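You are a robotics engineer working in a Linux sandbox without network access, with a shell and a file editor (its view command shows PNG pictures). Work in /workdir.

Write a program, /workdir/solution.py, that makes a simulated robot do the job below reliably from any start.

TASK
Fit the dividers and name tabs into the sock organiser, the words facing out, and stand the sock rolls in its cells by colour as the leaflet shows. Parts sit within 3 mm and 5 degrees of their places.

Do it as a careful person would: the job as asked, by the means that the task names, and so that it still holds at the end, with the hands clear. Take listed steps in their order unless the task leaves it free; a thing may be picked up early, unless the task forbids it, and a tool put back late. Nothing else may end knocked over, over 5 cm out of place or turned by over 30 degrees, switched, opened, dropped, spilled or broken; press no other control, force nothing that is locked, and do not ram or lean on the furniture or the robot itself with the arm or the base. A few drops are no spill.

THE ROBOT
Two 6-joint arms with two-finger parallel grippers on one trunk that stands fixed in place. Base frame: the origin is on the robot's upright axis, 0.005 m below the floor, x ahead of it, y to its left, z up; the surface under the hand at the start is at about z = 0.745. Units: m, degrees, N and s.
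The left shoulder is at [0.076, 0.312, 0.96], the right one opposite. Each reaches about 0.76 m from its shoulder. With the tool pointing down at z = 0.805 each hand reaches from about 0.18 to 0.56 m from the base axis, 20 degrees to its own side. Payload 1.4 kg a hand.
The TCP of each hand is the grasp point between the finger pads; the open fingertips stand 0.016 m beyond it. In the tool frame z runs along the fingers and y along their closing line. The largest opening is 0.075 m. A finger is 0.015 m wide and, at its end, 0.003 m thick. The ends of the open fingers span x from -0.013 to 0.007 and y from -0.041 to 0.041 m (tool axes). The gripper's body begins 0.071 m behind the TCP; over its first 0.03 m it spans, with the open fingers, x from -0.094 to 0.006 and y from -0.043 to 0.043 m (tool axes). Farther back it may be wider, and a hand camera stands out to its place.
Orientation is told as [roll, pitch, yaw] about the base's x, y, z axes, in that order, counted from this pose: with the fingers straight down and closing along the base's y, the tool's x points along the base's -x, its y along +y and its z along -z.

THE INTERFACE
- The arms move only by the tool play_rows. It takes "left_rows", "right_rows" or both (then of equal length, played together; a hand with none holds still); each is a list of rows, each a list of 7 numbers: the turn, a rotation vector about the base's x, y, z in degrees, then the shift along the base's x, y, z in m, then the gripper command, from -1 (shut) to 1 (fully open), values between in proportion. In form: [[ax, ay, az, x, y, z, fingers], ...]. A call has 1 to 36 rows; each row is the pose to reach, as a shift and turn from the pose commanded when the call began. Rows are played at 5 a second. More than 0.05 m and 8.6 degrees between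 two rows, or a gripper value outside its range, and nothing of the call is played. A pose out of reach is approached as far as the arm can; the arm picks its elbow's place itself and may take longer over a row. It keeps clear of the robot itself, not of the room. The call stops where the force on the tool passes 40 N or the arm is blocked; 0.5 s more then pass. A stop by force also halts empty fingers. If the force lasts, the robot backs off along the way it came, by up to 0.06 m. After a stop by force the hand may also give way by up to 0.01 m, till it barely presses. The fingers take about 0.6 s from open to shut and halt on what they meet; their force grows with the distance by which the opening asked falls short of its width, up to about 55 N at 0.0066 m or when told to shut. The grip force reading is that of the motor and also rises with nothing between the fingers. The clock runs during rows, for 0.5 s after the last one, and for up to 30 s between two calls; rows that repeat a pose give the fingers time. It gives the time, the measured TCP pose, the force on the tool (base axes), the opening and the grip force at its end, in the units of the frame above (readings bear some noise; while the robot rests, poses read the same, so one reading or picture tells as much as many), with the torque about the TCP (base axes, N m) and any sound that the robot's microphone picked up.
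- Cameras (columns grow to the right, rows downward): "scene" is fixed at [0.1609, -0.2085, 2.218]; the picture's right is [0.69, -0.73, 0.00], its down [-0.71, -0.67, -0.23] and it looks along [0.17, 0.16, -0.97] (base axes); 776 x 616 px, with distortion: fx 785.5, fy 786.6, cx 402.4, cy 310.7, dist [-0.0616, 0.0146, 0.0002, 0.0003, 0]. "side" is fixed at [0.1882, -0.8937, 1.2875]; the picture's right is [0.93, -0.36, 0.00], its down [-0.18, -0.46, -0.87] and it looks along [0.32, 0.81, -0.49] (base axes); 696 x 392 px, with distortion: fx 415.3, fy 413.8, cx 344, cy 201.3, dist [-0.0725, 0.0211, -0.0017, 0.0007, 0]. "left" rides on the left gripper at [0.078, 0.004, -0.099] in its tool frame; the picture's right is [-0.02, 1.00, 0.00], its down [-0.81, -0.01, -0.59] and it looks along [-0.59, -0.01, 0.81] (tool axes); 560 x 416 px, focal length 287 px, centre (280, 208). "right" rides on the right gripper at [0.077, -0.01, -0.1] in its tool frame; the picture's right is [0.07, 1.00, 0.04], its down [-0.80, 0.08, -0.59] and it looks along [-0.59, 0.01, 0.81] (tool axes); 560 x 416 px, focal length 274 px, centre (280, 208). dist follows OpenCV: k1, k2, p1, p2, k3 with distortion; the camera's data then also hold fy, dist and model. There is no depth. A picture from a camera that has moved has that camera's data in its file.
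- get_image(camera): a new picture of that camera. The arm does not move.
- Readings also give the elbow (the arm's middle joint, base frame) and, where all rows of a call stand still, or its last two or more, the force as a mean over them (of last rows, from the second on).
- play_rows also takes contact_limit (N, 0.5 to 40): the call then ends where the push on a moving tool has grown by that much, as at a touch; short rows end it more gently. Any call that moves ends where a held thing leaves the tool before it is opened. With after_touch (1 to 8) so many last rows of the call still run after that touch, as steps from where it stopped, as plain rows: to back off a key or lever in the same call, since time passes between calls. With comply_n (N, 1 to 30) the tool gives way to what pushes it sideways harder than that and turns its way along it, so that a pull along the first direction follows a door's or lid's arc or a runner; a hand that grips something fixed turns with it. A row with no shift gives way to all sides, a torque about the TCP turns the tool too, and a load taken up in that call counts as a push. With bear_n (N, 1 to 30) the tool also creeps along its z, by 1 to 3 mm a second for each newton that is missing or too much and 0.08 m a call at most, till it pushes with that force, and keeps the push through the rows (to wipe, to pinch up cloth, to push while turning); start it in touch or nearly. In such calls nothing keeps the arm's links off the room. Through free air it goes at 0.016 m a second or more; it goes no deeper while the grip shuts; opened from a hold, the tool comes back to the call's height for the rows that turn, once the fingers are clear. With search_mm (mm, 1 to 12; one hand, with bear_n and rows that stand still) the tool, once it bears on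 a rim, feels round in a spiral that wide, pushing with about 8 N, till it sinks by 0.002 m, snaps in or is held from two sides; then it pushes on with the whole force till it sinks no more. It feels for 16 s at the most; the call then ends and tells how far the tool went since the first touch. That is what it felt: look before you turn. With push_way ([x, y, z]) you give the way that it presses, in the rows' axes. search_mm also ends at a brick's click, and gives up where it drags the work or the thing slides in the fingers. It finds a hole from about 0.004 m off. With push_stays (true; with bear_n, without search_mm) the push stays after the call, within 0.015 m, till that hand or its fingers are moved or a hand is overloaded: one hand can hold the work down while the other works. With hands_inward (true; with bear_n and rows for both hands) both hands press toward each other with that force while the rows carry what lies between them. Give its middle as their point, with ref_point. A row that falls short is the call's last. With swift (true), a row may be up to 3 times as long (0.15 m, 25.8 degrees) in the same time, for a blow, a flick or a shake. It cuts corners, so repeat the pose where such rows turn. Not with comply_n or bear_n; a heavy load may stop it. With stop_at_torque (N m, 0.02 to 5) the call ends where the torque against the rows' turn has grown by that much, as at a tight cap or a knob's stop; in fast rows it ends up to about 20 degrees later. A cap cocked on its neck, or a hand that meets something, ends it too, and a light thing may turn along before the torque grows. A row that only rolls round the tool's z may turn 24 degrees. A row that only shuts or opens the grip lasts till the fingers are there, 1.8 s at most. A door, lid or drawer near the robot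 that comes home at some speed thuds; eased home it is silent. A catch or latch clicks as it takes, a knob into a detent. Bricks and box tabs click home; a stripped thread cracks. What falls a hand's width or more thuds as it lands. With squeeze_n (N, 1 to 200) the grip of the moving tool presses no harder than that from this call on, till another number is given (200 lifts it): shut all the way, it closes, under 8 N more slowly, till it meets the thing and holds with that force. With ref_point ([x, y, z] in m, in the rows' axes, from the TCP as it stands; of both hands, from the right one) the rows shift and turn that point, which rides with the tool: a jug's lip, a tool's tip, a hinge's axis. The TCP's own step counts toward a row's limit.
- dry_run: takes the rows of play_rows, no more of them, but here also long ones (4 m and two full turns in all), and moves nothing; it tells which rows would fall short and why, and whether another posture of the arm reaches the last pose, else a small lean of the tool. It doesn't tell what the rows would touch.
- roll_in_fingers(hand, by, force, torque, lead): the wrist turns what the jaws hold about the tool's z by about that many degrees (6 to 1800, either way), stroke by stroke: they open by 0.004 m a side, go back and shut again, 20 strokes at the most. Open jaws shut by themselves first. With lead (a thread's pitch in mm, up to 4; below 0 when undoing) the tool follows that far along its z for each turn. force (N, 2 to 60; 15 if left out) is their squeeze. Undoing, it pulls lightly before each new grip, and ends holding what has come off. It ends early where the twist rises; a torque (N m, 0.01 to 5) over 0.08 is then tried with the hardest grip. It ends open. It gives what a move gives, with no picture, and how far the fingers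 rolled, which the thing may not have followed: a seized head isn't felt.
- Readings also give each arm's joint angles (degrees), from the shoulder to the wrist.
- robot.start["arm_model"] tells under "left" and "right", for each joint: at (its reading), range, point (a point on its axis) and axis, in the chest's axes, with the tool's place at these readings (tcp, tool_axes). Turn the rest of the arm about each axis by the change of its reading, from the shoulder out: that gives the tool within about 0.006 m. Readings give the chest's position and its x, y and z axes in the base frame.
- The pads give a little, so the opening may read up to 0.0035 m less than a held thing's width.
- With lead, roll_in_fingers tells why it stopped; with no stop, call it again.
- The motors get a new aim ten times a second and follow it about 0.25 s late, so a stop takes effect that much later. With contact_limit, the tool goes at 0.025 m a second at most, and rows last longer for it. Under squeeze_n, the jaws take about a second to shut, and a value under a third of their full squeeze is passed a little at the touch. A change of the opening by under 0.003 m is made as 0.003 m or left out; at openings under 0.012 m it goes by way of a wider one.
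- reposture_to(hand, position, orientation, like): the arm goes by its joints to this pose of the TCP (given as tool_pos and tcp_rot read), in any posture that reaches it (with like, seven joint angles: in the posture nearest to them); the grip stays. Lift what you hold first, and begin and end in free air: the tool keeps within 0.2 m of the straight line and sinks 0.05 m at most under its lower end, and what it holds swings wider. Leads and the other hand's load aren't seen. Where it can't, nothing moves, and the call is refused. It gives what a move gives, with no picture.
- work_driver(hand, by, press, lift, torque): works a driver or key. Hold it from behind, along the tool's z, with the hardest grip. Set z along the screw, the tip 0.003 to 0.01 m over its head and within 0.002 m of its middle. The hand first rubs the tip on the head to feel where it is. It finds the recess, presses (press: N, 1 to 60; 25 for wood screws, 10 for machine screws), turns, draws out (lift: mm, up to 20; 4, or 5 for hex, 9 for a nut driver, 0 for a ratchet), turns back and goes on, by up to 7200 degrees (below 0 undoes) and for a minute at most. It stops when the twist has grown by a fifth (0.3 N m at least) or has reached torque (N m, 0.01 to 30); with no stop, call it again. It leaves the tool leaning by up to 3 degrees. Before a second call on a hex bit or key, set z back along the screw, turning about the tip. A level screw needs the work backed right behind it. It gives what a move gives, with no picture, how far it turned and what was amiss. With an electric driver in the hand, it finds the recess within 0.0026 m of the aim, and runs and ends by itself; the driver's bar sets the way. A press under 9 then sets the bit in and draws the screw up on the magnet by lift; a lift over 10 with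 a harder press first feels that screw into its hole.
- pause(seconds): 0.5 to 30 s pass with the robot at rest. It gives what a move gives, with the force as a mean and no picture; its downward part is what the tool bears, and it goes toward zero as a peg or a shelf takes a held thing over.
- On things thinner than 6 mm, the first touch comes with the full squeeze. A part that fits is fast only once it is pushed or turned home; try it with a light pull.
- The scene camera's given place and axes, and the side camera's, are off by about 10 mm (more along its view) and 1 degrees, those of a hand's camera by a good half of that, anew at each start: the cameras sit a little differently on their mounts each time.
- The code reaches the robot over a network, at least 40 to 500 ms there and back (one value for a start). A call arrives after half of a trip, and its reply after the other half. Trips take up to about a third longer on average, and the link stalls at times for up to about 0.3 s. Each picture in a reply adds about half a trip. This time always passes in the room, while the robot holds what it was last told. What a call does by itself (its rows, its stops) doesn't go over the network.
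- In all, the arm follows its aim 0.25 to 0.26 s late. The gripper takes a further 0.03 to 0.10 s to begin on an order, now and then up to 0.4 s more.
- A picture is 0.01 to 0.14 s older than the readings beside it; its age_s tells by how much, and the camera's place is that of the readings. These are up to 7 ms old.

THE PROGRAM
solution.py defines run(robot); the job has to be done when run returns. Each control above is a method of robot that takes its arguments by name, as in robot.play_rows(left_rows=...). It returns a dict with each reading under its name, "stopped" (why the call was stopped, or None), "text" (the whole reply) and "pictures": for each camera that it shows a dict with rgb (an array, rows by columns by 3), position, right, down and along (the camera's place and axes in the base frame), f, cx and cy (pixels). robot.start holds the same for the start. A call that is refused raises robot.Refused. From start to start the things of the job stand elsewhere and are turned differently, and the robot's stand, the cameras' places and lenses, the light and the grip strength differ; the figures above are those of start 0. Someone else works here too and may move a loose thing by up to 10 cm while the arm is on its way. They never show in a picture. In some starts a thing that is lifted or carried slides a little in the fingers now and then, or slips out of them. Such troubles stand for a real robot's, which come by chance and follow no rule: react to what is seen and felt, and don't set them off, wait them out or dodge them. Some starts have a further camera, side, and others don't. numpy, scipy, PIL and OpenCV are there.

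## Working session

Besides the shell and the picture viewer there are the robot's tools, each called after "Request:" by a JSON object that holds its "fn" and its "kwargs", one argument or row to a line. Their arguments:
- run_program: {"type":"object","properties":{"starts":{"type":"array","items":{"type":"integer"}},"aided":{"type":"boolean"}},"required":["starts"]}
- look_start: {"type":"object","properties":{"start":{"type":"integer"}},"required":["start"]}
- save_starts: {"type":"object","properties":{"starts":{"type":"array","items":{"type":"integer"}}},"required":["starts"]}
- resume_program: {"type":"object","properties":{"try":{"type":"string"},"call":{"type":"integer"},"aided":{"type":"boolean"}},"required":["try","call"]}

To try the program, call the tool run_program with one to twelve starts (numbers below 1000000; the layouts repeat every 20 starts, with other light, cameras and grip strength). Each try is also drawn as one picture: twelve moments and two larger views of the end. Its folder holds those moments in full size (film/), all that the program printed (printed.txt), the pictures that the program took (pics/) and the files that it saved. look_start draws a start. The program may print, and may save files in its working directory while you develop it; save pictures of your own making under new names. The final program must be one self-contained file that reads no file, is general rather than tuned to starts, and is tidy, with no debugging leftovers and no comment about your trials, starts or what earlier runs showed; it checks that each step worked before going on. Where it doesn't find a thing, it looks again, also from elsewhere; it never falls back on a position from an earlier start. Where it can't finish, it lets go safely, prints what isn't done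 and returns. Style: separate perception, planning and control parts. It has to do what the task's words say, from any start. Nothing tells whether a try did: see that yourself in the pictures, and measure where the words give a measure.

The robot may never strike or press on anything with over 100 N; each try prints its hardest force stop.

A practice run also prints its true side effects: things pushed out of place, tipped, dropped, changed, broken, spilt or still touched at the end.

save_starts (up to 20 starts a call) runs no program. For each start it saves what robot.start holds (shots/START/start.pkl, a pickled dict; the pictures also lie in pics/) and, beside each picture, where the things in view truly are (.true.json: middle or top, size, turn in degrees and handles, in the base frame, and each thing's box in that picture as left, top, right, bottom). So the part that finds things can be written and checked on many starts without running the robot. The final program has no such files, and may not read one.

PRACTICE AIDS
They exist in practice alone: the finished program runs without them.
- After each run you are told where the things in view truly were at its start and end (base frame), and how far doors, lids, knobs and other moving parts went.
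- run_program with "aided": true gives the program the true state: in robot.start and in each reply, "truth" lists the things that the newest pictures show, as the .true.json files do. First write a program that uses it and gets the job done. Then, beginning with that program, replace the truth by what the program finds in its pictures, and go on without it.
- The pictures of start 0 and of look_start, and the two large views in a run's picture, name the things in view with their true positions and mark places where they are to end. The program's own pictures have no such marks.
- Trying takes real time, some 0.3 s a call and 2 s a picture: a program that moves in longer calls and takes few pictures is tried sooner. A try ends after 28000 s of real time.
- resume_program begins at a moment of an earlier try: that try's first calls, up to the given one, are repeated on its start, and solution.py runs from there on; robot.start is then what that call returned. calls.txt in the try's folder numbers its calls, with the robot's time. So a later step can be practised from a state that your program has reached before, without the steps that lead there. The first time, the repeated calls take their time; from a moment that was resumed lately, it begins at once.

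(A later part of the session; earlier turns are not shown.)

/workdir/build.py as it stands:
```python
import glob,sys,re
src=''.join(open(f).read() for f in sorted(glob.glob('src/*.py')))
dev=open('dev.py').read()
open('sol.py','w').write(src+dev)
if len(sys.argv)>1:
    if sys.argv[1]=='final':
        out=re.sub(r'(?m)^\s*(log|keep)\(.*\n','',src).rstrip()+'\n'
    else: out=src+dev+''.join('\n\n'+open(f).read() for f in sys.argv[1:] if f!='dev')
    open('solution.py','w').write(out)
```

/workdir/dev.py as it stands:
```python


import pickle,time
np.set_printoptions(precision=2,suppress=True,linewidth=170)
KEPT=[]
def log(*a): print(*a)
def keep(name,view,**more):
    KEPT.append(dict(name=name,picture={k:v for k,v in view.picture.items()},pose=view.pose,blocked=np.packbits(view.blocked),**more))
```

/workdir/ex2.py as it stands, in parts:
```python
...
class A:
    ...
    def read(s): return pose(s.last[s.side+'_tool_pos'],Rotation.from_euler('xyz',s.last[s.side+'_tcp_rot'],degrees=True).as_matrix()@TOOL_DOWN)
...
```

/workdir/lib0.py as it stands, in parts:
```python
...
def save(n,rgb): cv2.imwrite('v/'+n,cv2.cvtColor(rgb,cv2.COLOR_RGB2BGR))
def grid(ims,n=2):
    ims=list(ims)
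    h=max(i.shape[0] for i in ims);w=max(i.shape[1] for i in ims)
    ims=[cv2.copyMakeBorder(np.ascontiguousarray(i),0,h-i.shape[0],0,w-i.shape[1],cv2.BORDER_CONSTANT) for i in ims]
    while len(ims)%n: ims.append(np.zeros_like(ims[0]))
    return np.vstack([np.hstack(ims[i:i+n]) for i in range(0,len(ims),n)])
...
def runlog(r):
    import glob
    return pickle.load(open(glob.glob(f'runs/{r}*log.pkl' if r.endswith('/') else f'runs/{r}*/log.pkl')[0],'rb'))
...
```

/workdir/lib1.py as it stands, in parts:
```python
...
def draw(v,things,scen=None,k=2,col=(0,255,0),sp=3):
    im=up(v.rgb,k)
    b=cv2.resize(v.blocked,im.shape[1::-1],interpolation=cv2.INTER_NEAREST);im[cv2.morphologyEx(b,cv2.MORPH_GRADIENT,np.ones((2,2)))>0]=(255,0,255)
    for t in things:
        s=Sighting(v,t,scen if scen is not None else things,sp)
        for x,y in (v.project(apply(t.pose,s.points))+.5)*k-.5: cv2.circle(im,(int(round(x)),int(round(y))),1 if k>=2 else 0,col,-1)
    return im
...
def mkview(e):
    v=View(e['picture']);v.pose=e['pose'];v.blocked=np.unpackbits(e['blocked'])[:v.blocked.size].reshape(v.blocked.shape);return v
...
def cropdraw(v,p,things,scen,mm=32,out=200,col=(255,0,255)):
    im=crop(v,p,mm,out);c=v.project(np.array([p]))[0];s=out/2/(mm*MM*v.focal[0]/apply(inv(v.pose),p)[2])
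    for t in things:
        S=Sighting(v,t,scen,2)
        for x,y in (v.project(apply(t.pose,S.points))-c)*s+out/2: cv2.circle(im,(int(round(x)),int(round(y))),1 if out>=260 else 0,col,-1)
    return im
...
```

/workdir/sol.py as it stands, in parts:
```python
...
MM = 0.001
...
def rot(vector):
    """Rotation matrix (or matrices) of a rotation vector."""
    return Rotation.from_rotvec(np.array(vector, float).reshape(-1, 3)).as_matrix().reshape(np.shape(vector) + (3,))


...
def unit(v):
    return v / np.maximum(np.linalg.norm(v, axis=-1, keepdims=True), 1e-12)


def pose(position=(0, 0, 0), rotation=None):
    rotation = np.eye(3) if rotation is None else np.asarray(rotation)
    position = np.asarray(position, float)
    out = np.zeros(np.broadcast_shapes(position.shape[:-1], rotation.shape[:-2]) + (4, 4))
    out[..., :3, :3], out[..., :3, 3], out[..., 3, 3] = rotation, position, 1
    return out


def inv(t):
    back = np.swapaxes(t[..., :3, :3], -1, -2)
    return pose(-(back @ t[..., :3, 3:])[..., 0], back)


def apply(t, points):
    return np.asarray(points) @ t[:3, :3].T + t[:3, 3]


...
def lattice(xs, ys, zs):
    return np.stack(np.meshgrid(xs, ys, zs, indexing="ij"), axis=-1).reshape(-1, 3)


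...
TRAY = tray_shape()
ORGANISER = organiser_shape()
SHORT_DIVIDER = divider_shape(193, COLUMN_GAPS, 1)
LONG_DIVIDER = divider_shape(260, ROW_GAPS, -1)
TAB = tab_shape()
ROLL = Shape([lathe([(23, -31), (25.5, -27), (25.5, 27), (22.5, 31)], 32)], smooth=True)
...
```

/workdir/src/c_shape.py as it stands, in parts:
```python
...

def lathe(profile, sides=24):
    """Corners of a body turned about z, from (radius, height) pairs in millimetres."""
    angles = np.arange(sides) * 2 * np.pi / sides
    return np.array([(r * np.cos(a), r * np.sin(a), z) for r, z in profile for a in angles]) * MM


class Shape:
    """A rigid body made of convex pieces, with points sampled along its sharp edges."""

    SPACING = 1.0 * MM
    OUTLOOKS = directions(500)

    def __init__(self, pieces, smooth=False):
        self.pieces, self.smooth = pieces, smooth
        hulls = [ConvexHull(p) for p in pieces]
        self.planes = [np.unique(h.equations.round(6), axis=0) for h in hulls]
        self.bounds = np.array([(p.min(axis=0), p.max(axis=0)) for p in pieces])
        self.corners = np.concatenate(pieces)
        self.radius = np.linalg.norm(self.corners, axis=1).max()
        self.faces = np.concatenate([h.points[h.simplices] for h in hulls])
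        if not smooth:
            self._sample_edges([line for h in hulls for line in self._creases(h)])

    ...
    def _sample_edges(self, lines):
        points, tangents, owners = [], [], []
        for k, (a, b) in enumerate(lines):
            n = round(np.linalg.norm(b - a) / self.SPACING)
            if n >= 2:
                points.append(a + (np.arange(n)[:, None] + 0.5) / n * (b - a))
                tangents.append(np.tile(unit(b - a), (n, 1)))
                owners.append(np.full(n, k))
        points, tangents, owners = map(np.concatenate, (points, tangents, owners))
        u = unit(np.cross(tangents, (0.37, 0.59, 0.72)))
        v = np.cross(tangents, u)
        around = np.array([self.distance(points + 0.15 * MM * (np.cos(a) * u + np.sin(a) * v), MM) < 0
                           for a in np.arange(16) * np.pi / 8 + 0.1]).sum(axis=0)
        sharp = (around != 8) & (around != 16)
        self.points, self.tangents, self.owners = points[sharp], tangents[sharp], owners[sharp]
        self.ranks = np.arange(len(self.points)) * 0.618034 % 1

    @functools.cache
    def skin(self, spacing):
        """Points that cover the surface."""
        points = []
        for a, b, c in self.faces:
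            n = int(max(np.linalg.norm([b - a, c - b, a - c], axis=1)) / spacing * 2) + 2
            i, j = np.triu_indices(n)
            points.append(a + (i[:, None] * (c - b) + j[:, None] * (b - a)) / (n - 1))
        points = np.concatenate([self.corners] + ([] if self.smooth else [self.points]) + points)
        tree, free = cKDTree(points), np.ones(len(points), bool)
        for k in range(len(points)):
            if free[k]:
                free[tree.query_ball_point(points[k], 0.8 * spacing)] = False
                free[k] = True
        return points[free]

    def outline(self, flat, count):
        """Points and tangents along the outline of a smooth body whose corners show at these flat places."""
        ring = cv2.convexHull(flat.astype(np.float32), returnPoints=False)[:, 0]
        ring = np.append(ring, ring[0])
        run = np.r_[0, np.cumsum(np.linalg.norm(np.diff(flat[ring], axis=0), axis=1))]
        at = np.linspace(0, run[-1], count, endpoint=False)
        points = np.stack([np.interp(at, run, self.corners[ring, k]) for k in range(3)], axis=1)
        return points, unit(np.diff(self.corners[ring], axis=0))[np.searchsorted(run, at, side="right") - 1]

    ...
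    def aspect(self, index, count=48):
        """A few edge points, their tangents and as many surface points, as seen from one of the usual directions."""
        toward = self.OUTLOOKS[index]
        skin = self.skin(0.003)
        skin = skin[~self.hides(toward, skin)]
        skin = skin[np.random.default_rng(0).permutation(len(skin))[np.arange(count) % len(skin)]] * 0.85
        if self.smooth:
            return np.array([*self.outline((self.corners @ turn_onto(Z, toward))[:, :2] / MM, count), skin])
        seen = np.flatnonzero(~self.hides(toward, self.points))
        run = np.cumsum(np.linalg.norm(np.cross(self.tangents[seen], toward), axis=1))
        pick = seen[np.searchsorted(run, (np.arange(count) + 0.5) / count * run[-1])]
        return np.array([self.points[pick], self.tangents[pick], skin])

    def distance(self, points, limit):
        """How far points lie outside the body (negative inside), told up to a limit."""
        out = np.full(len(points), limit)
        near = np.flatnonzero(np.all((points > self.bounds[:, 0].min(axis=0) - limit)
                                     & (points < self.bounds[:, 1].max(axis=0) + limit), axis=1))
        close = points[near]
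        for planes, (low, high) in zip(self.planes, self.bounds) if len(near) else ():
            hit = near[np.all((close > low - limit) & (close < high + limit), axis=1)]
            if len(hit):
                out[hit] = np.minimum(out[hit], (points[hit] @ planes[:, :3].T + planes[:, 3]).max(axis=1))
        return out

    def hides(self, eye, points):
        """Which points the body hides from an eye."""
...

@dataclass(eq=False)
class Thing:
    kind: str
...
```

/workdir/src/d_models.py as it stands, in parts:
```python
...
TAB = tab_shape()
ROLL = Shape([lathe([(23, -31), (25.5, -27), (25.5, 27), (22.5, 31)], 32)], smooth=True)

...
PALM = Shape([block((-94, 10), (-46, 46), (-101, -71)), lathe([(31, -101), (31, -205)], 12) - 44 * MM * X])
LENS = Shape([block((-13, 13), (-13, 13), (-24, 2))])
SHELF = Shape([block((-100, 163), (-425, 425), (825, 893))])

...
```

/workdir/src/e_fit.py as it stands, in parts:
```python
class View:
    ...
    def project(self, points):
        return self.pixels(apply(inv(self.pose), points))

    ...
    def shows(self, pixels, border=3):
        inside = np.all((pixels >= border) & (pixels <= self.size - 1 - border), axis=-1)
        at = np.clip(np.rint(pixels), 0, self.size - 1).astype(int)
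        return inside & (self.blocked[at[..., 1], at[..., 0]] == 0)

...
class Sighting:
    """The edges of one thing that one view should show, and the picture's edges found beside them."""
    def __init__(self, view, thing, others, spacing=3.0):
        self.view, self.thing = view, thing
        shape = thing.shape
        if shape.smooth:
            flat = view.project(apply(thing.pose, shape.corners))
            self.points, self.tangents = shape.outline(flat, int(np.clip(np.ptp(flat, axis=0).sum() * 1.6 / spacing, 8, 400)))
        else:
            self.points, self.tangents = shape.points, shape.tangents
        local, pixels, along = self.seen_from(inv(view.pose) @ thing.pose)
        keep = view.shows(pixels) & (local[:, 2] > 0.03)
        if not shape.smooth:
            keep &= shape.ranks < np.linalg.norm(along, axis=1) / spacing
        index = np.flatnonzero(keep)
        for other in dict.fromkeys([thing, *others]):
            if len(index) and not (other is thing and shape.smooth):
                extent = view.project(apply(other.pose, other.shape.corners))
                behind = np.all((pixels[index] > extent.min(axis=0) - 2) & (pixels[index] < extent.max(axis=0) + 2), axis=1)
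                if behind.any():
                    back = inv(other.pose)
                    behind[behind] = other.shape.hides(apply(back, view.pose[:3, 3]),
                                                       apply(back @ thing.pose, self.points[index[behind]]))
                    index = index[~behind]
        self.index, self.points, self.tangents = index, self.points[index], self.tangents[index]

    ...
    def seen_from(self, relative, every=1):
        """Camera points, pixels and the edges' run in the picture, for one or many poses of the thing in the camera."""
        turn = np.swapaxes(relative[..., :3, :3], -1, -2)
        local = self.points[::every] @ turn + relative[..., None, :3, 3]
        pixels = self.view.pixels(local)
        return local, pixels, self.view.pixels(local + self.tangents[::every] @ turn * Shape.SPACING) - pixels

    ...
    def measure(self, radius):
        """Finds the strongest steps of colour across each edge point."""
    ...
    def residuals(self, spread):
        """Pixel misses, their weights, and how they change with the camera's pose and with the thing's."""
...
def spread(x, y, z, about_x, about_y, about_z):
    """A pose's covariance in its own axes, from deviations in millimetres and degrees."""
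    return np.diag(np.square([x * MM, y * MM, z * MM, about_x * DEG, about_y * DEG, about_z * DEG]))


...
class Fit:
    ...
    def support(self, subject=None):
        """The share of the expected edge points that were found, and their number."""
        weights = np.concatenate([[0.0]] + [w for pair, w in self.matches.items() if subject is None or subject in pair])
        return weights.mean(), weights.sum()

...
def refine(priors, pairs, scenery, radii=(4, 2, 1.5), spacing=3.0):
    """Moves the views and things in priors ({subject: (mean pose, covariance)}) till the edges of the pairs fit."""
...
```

View /workdir/runs/011_start2/film.png

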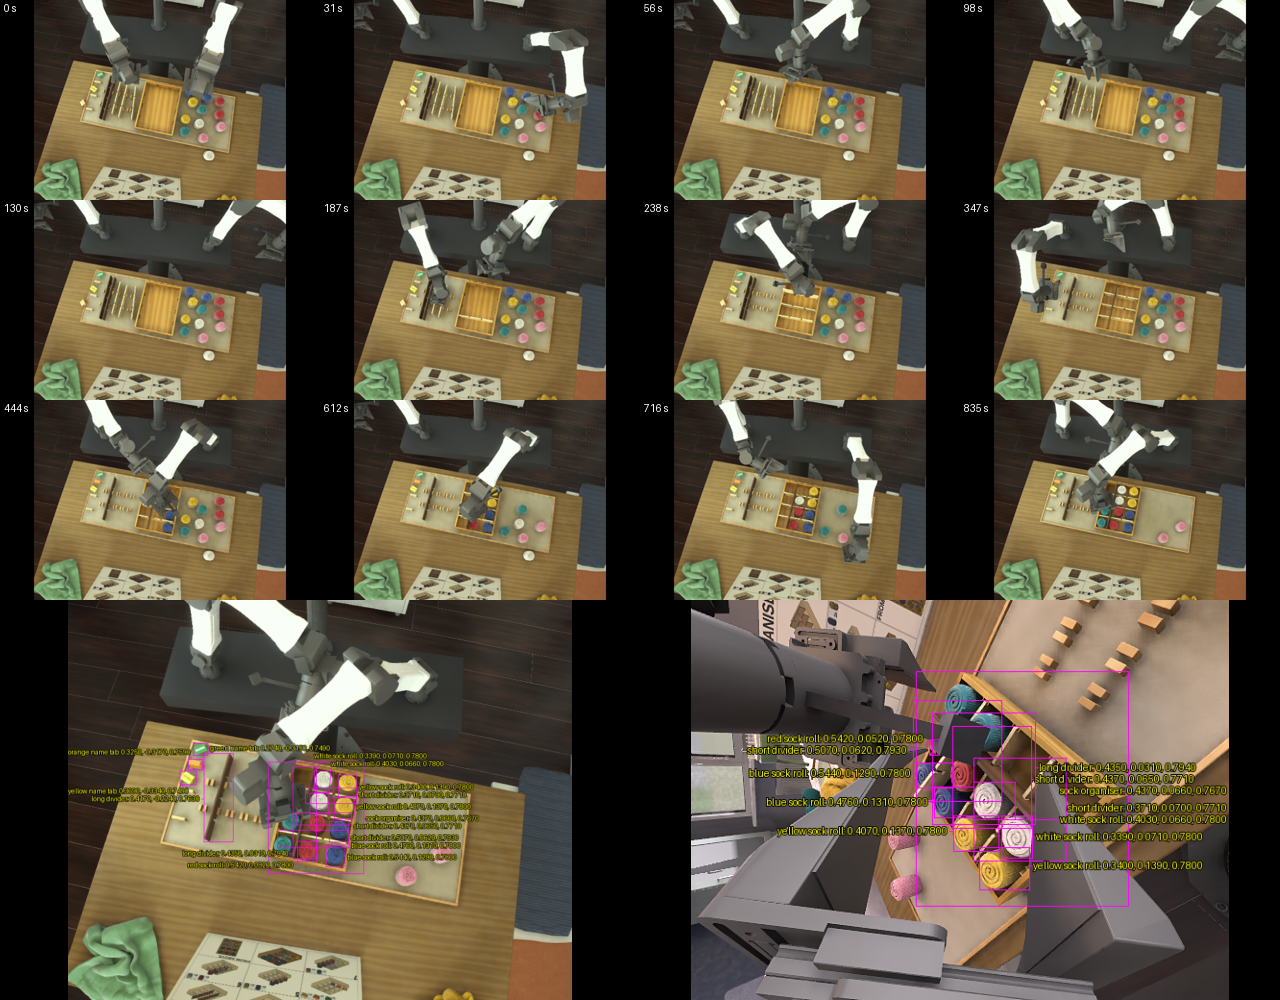

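```bash
cd /workdir && grep -v '^$' runs/011_start2/printed.txt | sed -n '175,$p' | grep -v -e 'look \|stage\|settle\|_force\|torque\|elbow\|chest\|took\|_width\|allow\|^plan\|tcp_rot\|leave' | sed 's/np.float64//g; s/\([0-9]\.[0-9][0-9][0-9]\)[0-9]*/\1/g; s/array//g' | cut -c1-240 | head -120
```

```text
left_tool_pos: [0.103, 0.557, 0.982]
left_joint angles: [-80.2, 7.0, 0.0, 96.6, 76.1, 90.1, -0.3]
right_tool_pos: [0.337, -0.316, 0.824]
right_joint angles: [-3.6, 49.9, 0.0, 83.4, 78.3, 90.6, 3.5]
=== green name tab t 349.5 pic 39
=== blue sock roll in row 1 of the left column t 349.5 pic 39
   left hand 0.168 0.726 30.099 [-3.   0.  23.2] [100.5  67.   39. ] 0.071 0.060
   hover ((0.466), (56.961)) [-0.87 -0.08 -2.59 -0.21  0.   -0.05]
   shut 0.049 17.5 [ 0.4 -3.1]
   load [([ 0.51, 51.21]), ([ 0.59, 24.7 ])] [-2.85  0.25 -4.9  -0.26  0.65 -0.26] 0.049
SETBACK no stance t: 380.8
left_tool_pos: [0.538, 0.122, 0.889]
left_joint angles: [18.2, 35.4, 0.0, 82.1, 30.7, 77.6, -21.5]
right_tool_pos: [0.477, -0.016, 0.964]
right_joint angles: [35.0, 28.0, 0.0, 77.8, 41.7, 80.8, -51.9]
=== blue sock roll in row 2 of the left column t 385.1 pic 43
   left hand 0.138 0.437 20.156 [ 2.05  0.   27.64] [33.5 67.  39. ] 0.071 0.065
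   hover ((0.550), (44.013)) [-0.42  0.62 -1.28 -0.53  0.32 -0.07]
   shut 0.05 17.2 [ 0.8 -1.4]
   load [([ 0.48, 39.92])] [-2.78 -0.03  1.59 -0.06 -0.12 -0.03] 0.05
   left -2.374
   placed [([ 0.67, 40.85])] [ 0.07  0.78 -4.72 -0.21 -0.18  0.23]
=== yellow sock roll in row 3 of the left column t 435.0 pic 46
   left hand 0.105 0.323 2.562 [ 0.  0. 28.] [-33.5  67.   39. ] 0.071 0.071
   hover ((0.490), (45.128)) [-1.03  0.36 -2.4  -1.07  0.56  0.05]
   shut 0.05 15.9 [ 0.5 -1.2]
   load [([ 0.49, 47.62]), ([ 0.49, 21.89])] [ 1.66  0.48  0.01  0.87 -3.15 -0.2 ] 0.05
   left -0.965
   placed [([ 0.66, 51.26]), ([ 0.55, 20.24])] [-1.16  1.44 -3.02 -1.04 -0.84 -0.09]
=== yellow sock roll in row 4 of the left column t 487.4 pic 51
   left hand 0.157 0.291 2.562 [ 0.  0. 28.] [-100.5   67.    39. ] 0.071 0.071
   hover ((0.555), (50.554)) [-0.67  0.05 -2.27  0.51 -0.48 -0.01]
   shut 0.049 16.3 [1.  0.9]
   load [([ 0.53, 50.54]), ([ 0.3 , 13.51])] [-1.13  0.71 -1.16  1.35 -3.7   0.04] 0.049
   left -1.178
   placed [([ 0.72, 53.23]), ([ 0.58, 32.86])] [-2.29 -0.86 -3.07  0.85 -0.77  0.27]
=== red sock roll in row 1 of the middle column t 530.9 pic 56
   left hand 0.250 0.731 45.057 [-4.24  0.   26.24] [100.5   0.   39. ] 0.071 0.060
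   hover ((0.606), (58.812)) [-0.58  0.61 -2.56  0.16 -0.26  0.05]
   shut 0.049 17.2 [ 0.6 -0.4]
   load [([ 0.54, 57.88])] [-4.11  2.04  1.56 -0.39 -0.79  0.34] 0.049
   left 29.333
   placed [([ 0.29, 19.74])] [ 4.12 -4.36 -0.83  0.25 -0.23  0.  ]
=== red sock roll in row 2 of the middle column t 582.5 pic 59
   left hand 0.132 0.718 20.156 [-2.05  0.   23.64] [33.5  0.  39. ] 0.071 0.060
   hover ((0.408), (44.940)) [-1.85  0.66 -2.88  0.75 -0.1   0.07]
   shut 0.049 16.3 [1.1 0.1]
   load [([ 0.53, 53.32])] [-2.61  0.36  4.36 -0.71 -5.59  0.4 ] 0.049
   left 5.662
   placed [([ 0.52, 32.52])] [-1.82  2.9  -7.32 -0.1  -1.4   0.12]
=== white sock roll in row 3 of the middle column t 629.8 pic 62
   left hand 0.124 0.464 2.562 [ 0.  0. 28.] [-33.5   0.   39. ] 0.071 0.065
   hover ((0.625), (56.286)) [-1.56  1.08 -1.61  2.63  0.52  0.  ]
   shut 0.049 17.2 [1.5 1.8]
   load [([ 0.58, 55.97]), ([ 0.46, 15.05])] [ 2.97  0.93 -3.01  1.11 -3.8   0.04] 0.049
   left 3.237
   placed [([ 0.66, 57.8 ]), ([ 0.59, 17.82])] [-0.44 -1.49 -1.37  1.01 -2.9  -0.04]
=== white sock roll in row 4 of the middle column t 693.2 pic 67
   left hand 0.270 0.730 35.081 [-3.44  0.   26.91] [-100.5    0.    39. ] 0.071 0.060
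   hover ((0.454), (57.244)) [ 2.12  1.59 -0.37  0.26 -2.46 -0.28]
   shut 0.049 16.7 [ 0.9 -1.9]
   load [([ 0.49, 52.9 ]), ([ 0.54, 25.39])] [-5.87  0.49 -0.04 -0.06  8.3   0.06] 0.049
   left 0.671
   placed [([ 0.61, 45.31]), ([ 0.59, 19.52])] [ 1.97 -2.44 -2.12 -1.13 -1.21 -0.08]
=== teal sock roll in row 1 of the right column t 747.4 pic 72
   left hand 0.203 0.705 30.099 [-3.   0.  27.2] [100.5 -67.   39. ] 0.071 0.065
   hover ((0.489), (59.271)) [ 1.63  1.55 -2.53  0.77  0.6   0.01]
   shut 0.05 16.7 [ 0.4 -1.3]
   load [([ 0.35, 38.83]), ([ 0.45, 23.06])] [-1.74 -1.51  0.16 -0.04 -1.26  0.33] 0.05
   left 20.770
   placed [([ 0.49, 34.84]), ([ 0.56, 18.87])] [ 5.22 -3.64 -3.3   0.5   0.09  0.35]
=== teal sock roll in row 2 of the right column t 794.5 pic 77
   left hand 0.168 0.541 30.099 [-3.   0.  27.2] [ 33.5 -67.   39. ] 0.071 0.060
   hover ((0.441), (52.922)) [ 0.21 -0.63 -2.03  0.29  0.55 -0.12]
   shut 0.049 16.7 [ 0.9 -1.7]
   load [([ 0.43, 45.72]), ([ 0.4 , 14.63])] [-1.92  0.64 -0.88  0.03  0.11 -0.36] 0.049
SETBACK the left hand fell short of its aim t: 831.9
left_tool_pos: [0.459, -0.019, 0.888]
left_joint angles: [43.2, 45.2, 0.0, 63.5, 54.3, 117.1, 63.2]
left hand out of reach, approached as far as the arm can: row 16 (row 16: the arm would meet the other arm; short by 0.001 m and 4.0 degrees)
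right_tool_pos: [0.312, -0.044, 0.977]
right_joint angles: [69.5, 15.8, 0.0, 105.5, 47.1, 142.4, -33.9]
Traceback (most recent call last):
  File "solution.py", line 1590, in run
    try: Transfer(crew,part,m).run()
         ~~~~~~~~~~~~~~~~~~~~~~~~~^^
  File "solution.py", line 1454, in run
    self.set_down()
    ~~~~~~~~~~~~~^^
  File "solution.py", line 1533, in set_down
    arm.glide(shifted(stance.hover, 0.005 * Z))
    ~~~~~~~~~^^^^^^^^^^^^^^^^^^^^^^^^^^^^^^^^^^
  File "solution.py", line 1287, in glide
    self.run(q[1:] + way * self.FRICTION - play)
    ~~~~~~~~^^^^^^^^^^^^^^^^^^^^^^^^^^^^^^^^^^^^
  File "solution.py", line 1263, in run
    reason = self.send(aims, **options)
  File "solution.py", line 1259, in send
    raise Setback(f"the {self} fell short of its aim")
<run_path>.Setback: the left hand fell short of its aim
During handling of the above exception, another exception occurred:
Traceback (most recent call last):
  File "solution.py", line 1592, in run
    print('SETBACK',e,m.arm.reply['text']);m.arm.load=None;m.arm.set_grip(min(m.arm.opening+.012,WIDEST));m.arm.glide(shifted(m.arm.tool,Z*.04));crew.look(m.arm);break
                                                                                                          ~~~~~~~~~~~^^^^^^^^^^^^^^^^^^^^^^^^^^^
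  File "solution.py", line 1287, in glide
    self.run(q[1:] + way * self.FRICTION - play)
    ~~~~~~~~^^^^^^^^^^^^^^^^^^^^^^^^^^^^^^^^^^^^
  File "solution.py", line 1263, in run
    reason = self.send(aims, **options)
  File "solution.py", line 1259, in send
    raise Setback(f"the {self} fell short of its aim")
<run_path>.Setback: the left hand fell short of its aim
```

```bash
cd /workdir && cat >> lib1.py <<'EOF'
SH={'short divider':SHORT_DIVIDER,'long divider':LONG_DIVIDER,'name tab':TAB,'sock roll':ROLL}
def parts(e): return [Thing(k,SH[k],p,c) for k,c,p in e['parts']]
BASE=[Thing('tray',TRAY,pose()),Thing('organiser',ORGANISER,pose())]
EOF
cat > show.py <<'EOF'
from lib1 import *
import sys
L=runlog(sys.argv[1]);k=float(sys.argv[2]);ims=[]
for n in sys.argv[3:]:
    e=L[int(n.rstrip('r'))];v=mkview(e);P=parts(e) if 'parts' in e else []
    im=draw(v,[] if n.endswith('r') else P,BASE+P,k);cv2.putText(im,n+' '+e.get('side',''),(3,14),0,.5,(255,255,0));ims.append(im)
save('a.png',grid(ims,min(len(ims),max(1,int(3.1/k)))))
EOF
python3 show.py 011_start2 1.5 19 20 36 37
```

```text
(no output)
```

View /workdir/v/a.png

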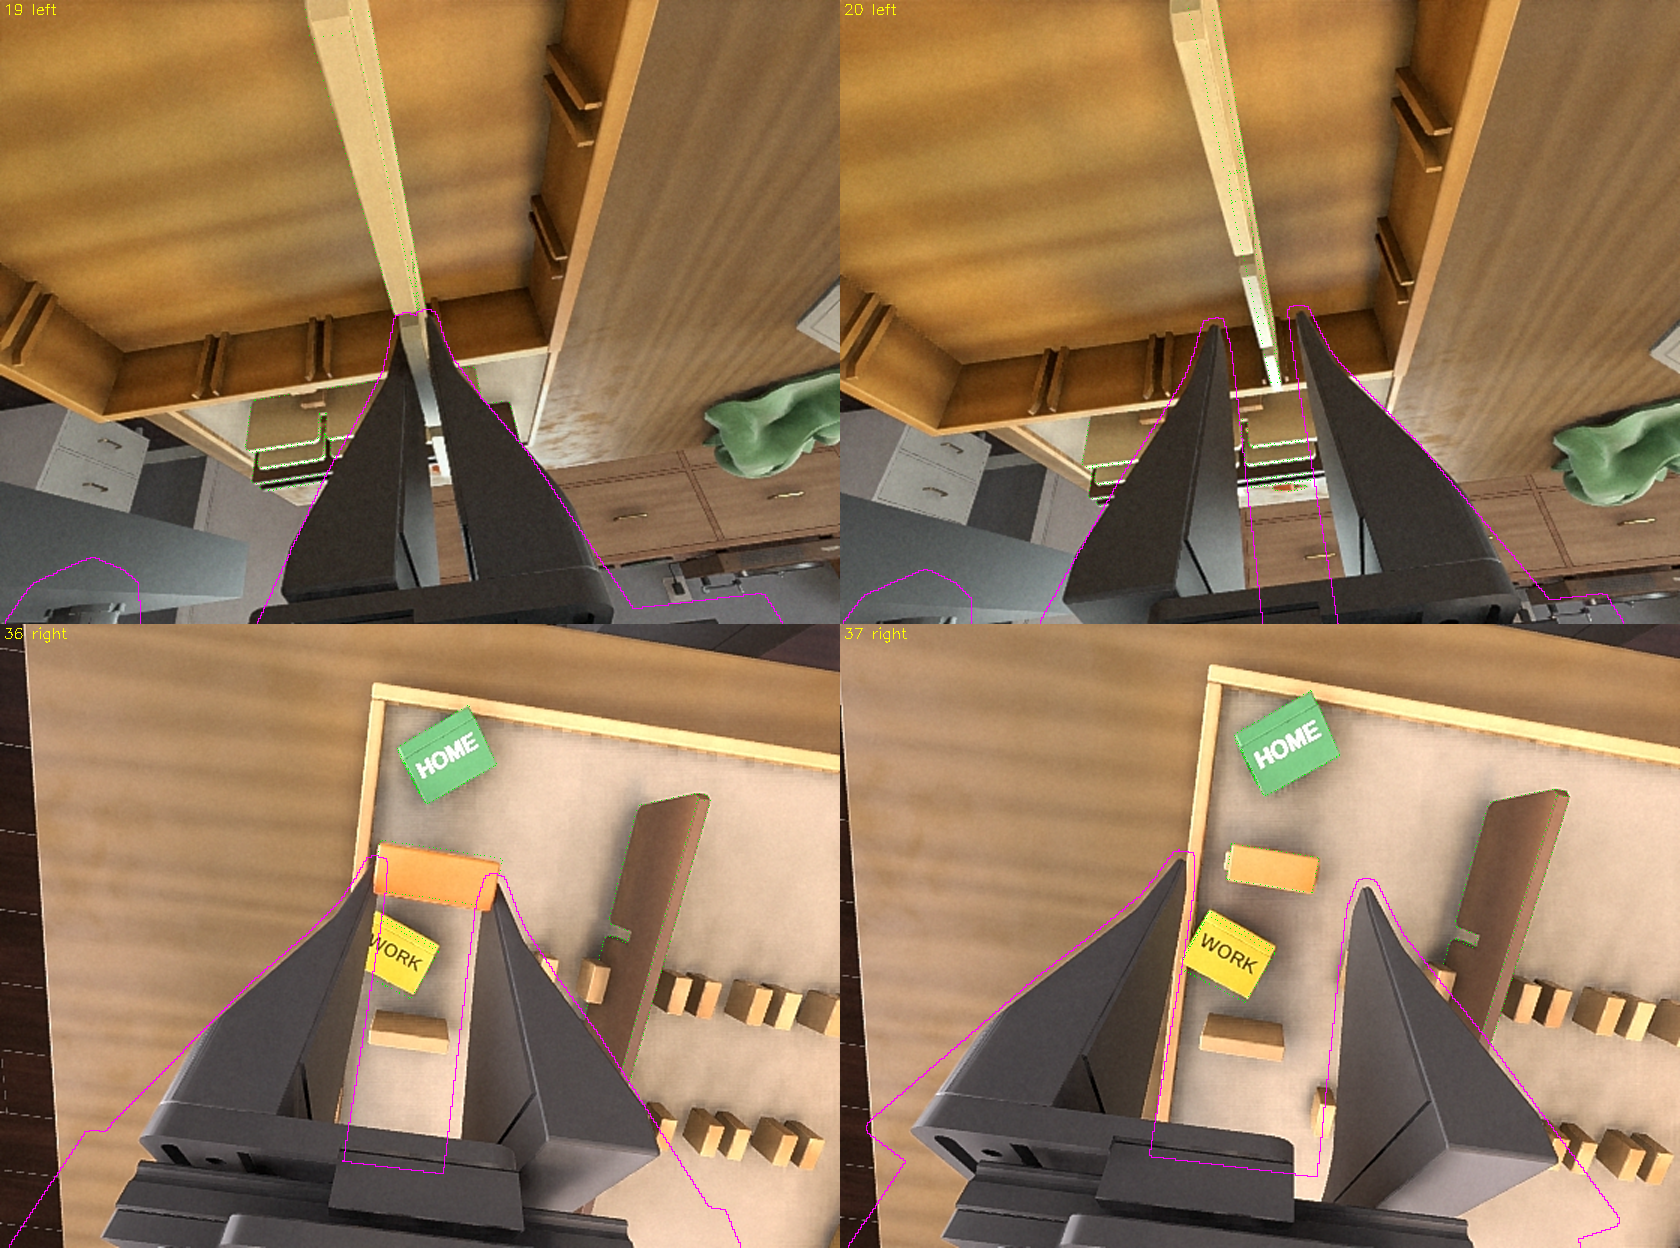

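```bash
cd /workdir && cat > t29.py <<'EOF'
from lib1 import *
L=runlog('011_start2');ims=[]
C=[]
for n,e in enumerate(L[:70]):
    v=mkview(e);P=parts(e)
    for t in P:
        if t.shape is ROLL and abs(t.pose[1,3])>.11:
            d=v.pose[:3,3]-t.pose[:3,3];S=Sighting(v,t,BASE+P);S0=Sighting(v,t,[])
            if len(S)>40 and len(S)>.9*len(S0) and v.shows(v.project(apply(t.pose,ROLL.corners))).all(): C.append((unit(d)[2]+np.linalg.norm(d)*3,n,t))
C.sort(key=lambda c:c[0])
for _,n,t in C[:5]:
    v=mkview(L[n]);ims.append(cropdraw(v,t.pose[:3,3],[t],[],52,300))
for n in(40,41,57,58,68):
    v=mkview(L[n]);P=[t for t in parts(L[n]) if t.shape is ROLL];t=max(P,key=lambda t:t.pose[2,3]-.1*np.linalg.norm(t.pose[:3,3]-L[n]['tool'][:3,3]));ims.append(cropdraw(v,t.pose[:3,3],[t],BASE,60,300))
save('a.png',grid(ims,5))
EOF
python3 t29.py
```

```text
(no output)
```

View /workdir/v/a.png

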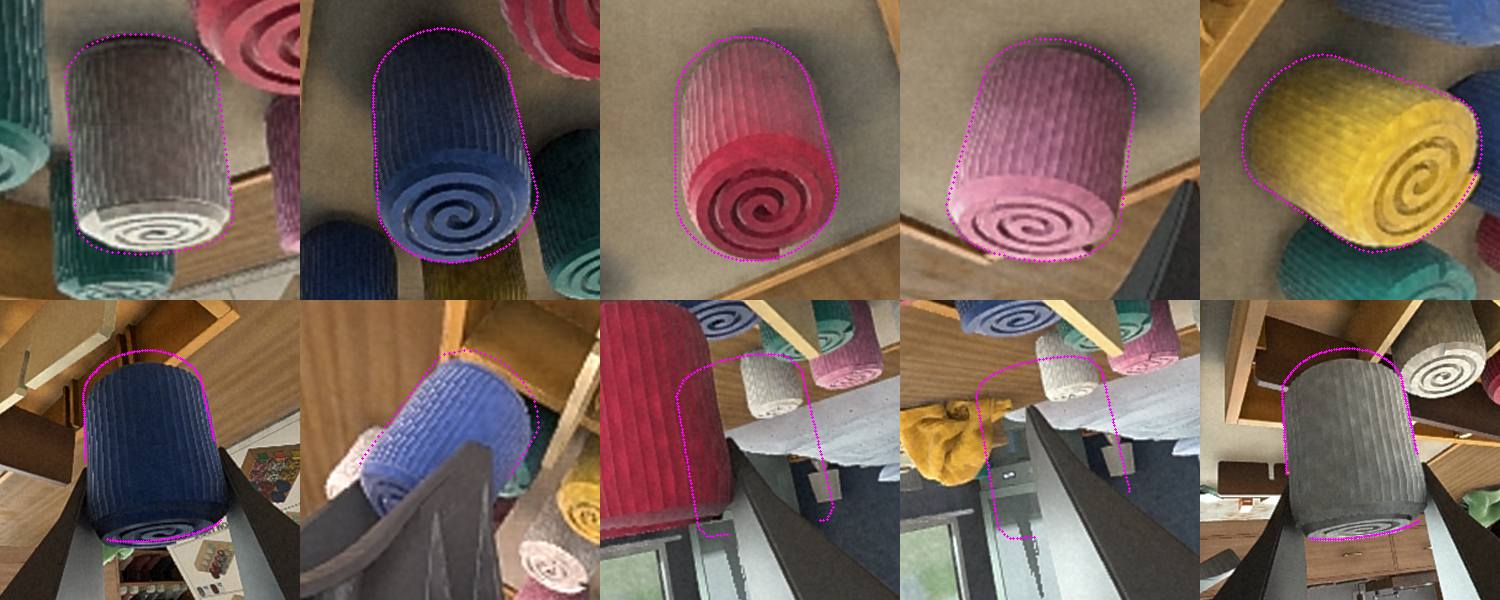

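```bash
cd /workdir && python3 - <<'EOF'
s=open('src/c_shape.py').read()
s=s.replace('''    def __init__(self, pieces, smooth=False):
        self.pieces, self.smooth = pieces, smooth
''','''    def __init__(self, pieces, rough=False):
        self.pieces = pieces
''').replace('''        if not smooth:
            self._sample''','''        self.points = self.tangents = np.zeros((0, 3))
        if not rough:
            self._sample''').replace('with points sampled along its sharp edges."""','with points sampled along its sharp edges unless it is only a rough likeness."""')
s=s.replace('''        points, tangents, owners = [], [], []
        for k, (a, b) in enumerate(lines):''','''        points, tangents = [], []
        for a, b in lines:''').replace('''                owners.append(np.full(n, k))
        points, tangents, owners = map(np.concatenate, (points, tangents, owners))
''','''        points, tangents = np.concatenate(points), np.concatenate(tangents)
''').replace('''        self.points, self.tangents, self.owners = points[sharp], tangents[sharp], owners[sharp]
        self.ranks = np.arange(len(self.points)) * 0.618034 % 1
''','''        self.points, self.tangents = points[sharp], tangents[sharp]

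    def edges(self, eye):
        """The points and tangents of the edges that an eye could see."""
        return self.points, self.tangents
''').replace("[self.corners] + ([] if self.smooth else [self.points]) + points","[self.corners, self.points] + points")
old=s[s.index('    def outline'):s.index('    @functools.cache\n    def aspect')];s=s.replace(old,'')
old=s[s.index('        if self.smooth:\n            return np.array([*self.outline'):s.index('    def distance')]
s=s.replace(old,'''        points, tangents = self.edges(toward)
        seen = np.flatnonzero(~self.hides(toward, points))
        run = np.cumsum(np.linalg.norm(np.cross(tangents[seen], toward), axis=1))
        pick = seen[np.searchsorted(run, (np.arange(count) + 0.5) / count * run[-1])]
        return np.array([points[pick], tangents[pick], skin])

''')
s=s.replace('''@dataclass(eq=False)
class Thing''','''class Drum(Shape):
    """A cylinder about z with chamfered ends, from millimetres."""

    def __init__(self, radius, height, end_radius, side_height):
        angles = np.arange(32) * np.pi / 16
        rings = [(r, s * h / 2) for r, h in ((radius, side_height), (end_radius, height)) for s in (-1, 1)]
        super().__init__([np.array([(r * np.cos(a), r * np.sin(a), z) for r, z in rings for a in angles]) * MM])
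        self.side = lattice([radius], [0], np.arange(-side_height / 2, side_height / 2)) * MM

    def edges(self, eye):
        aside = np.arccos(min(self.side[0, 0] / max(np.hypot(eye[0], eye[1]), MM), 1))
        lines = [self.side @ rot(Z * (np.arctan2(eye[1], eye[0]) + s * aside)).T for s in (-1, 1)]
        return np.concatenate([self.points] + lines), np.concatenate([self.tangents, np.tile(Z, (2 * len(self.side), 1))])


@dataclass(eq=False)
class Thing''')
old=s[s.index('def lathe'):s.index('class Shape')];s=s.replace(old,'')
open('src/c_shape.py','w').write(s)
s=open('src/d_models.py').read()
s=s.replace('Shape([lathe([(23, -31), (25.5, -27), (25.5, 27), (22.5, 31)], 32)], smooth=True)','Drum(24.7, 62, 20, 53)').replace('smooth=True','rough=True')
open('src/d_models.py','w').write(s)
s=open('src/e_fit.py').read()
old=s[s.index('        shape = thing.shape\n        if shape.smooth'):s.index('                extent = view.project')]
s=s.replace(old,'''        self.points, self.tangents = thing.shape.edges(apply(inv(thing.pose), view.pose[:3, 3]))
        local, pixels, along = self.seen_from(inv(view.pose) @ thing.pose)
        thinned = np.arange(len(local)) * 0.618034 % 1 < np.linalg.norm(along, axis=1) / spacing
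        index = np.flatnonzero(view.shows(pixels) & (local[:, 2] > 0.03) & thinned)
        for other in dict.fromkeys([thing, *others]):
            if len(index):
''').replace("self.index, self.points, self.tangents = index, self.points[index], self.tangents[index]","self.points, self.tangents = self.points[index], self.tangents[index]")
open('src/e_fit.py','w').write(s)
EOF
python3 build.py; cat > t30.py <<'EOF'
from lib1 import *
L=runlog('011_start2');V=[mkview(e) for e in L[:39] if e['side']=='left']+[mkview(L[39])];P=[t for t in parts(L[0]) if t.shape is ROLL]
par=np.array([24.7,62,20,53.])
for it in range(4):
    sh=Drum(*par);A=[];b=[];sup=[]
    for t in P: t.shape=sh
    for t in P:
        f=refine({t:(t.pose,spread(2,2,.01,.01,.01,.01))},[(v,t) for v in V],BASE+P,(3,2));sup.append(f.support()[0])
        for v in V:
            S=Sighting(v,t,BASE+P)
            if not len(S): continue
            S.measure(3);m,w,_,J=S.residuals(1.5);p=S.points;rad=(J[:,:2]*unit(p[:,:2])).sum(1);end=np.hypot(p[:,0],p[:,1])<(par[0]+par[2])/2*MM;z=J[:,2]*np.sign(p[:,2])/2;top=p[:,2]>0
            A.append(np.c_[rad*~end,z*end,rad*end,z*~end*top,z*~end*~top]*MM*np.sqrt(w)[:,None]);b.append(-m*np.sqrt(w))
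    d=np.linalg.lstsq(np.concatenate(A),np.concatenate(b),rcond=None)[0];print(par,np.mean(sup),d);par=par+1.5*d[:4]
EOF
python3 t30.py
```

```text
Traceback (most recent call last):
  File "/workdir/t30.py", line 1, in <module>
    from lib1 import *
  File "/workdir/lib1.py", line 2, in <module>
    from sol import *
  File "/workdir/sol.py", line 376, in <module>
    PALM = Shape([block((-94, 10), (-46, 46), (-101, -71)), lathe([(31, -101), (31, -205)], 12) - 44 * MM * X])
                                                            ^^^^^
NameError: name 'lathe' is not defined
```

```bash
cd /workdir && sed -i 's/lathe(\[(31, -101), (31, -205)\], 12) - 44 \* MM \* X\])/Drum(31, 104, 28, 98).corners[::4] + (-0.044, 0, -0.153)], rough=True)/; s/^LENS = Shape(\[block((-13, 13), (-13, 13), (-24, 2))\])/LENS = Shape([block((-13, 13), (-13, 13), (-24, 2))], rough=True)/; s/(825, 893))\])/(825, 893))], rough=True)/' src/d_models.py && python3 build.py && python3 t30.py
```

```text
[24.7 62.  20.  53. ] 0.49457434374945736 [-0.    0.21  0.02  0.02 -0.38]
[24.7  62.32 20.03 53.03] 0.48956081196677603 [ 0.01  0.15  0.    0.04 -0.45]
[24.71 62.54 20.03 53.09] 0.5013053562325509 [-0.01  0.09  0.02  0.02 -0.32]
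[24.7  62.68 20.06 53.12] 0.49923667168985236 [-0.    0.04  0.02 -0.01 -0.32]
```

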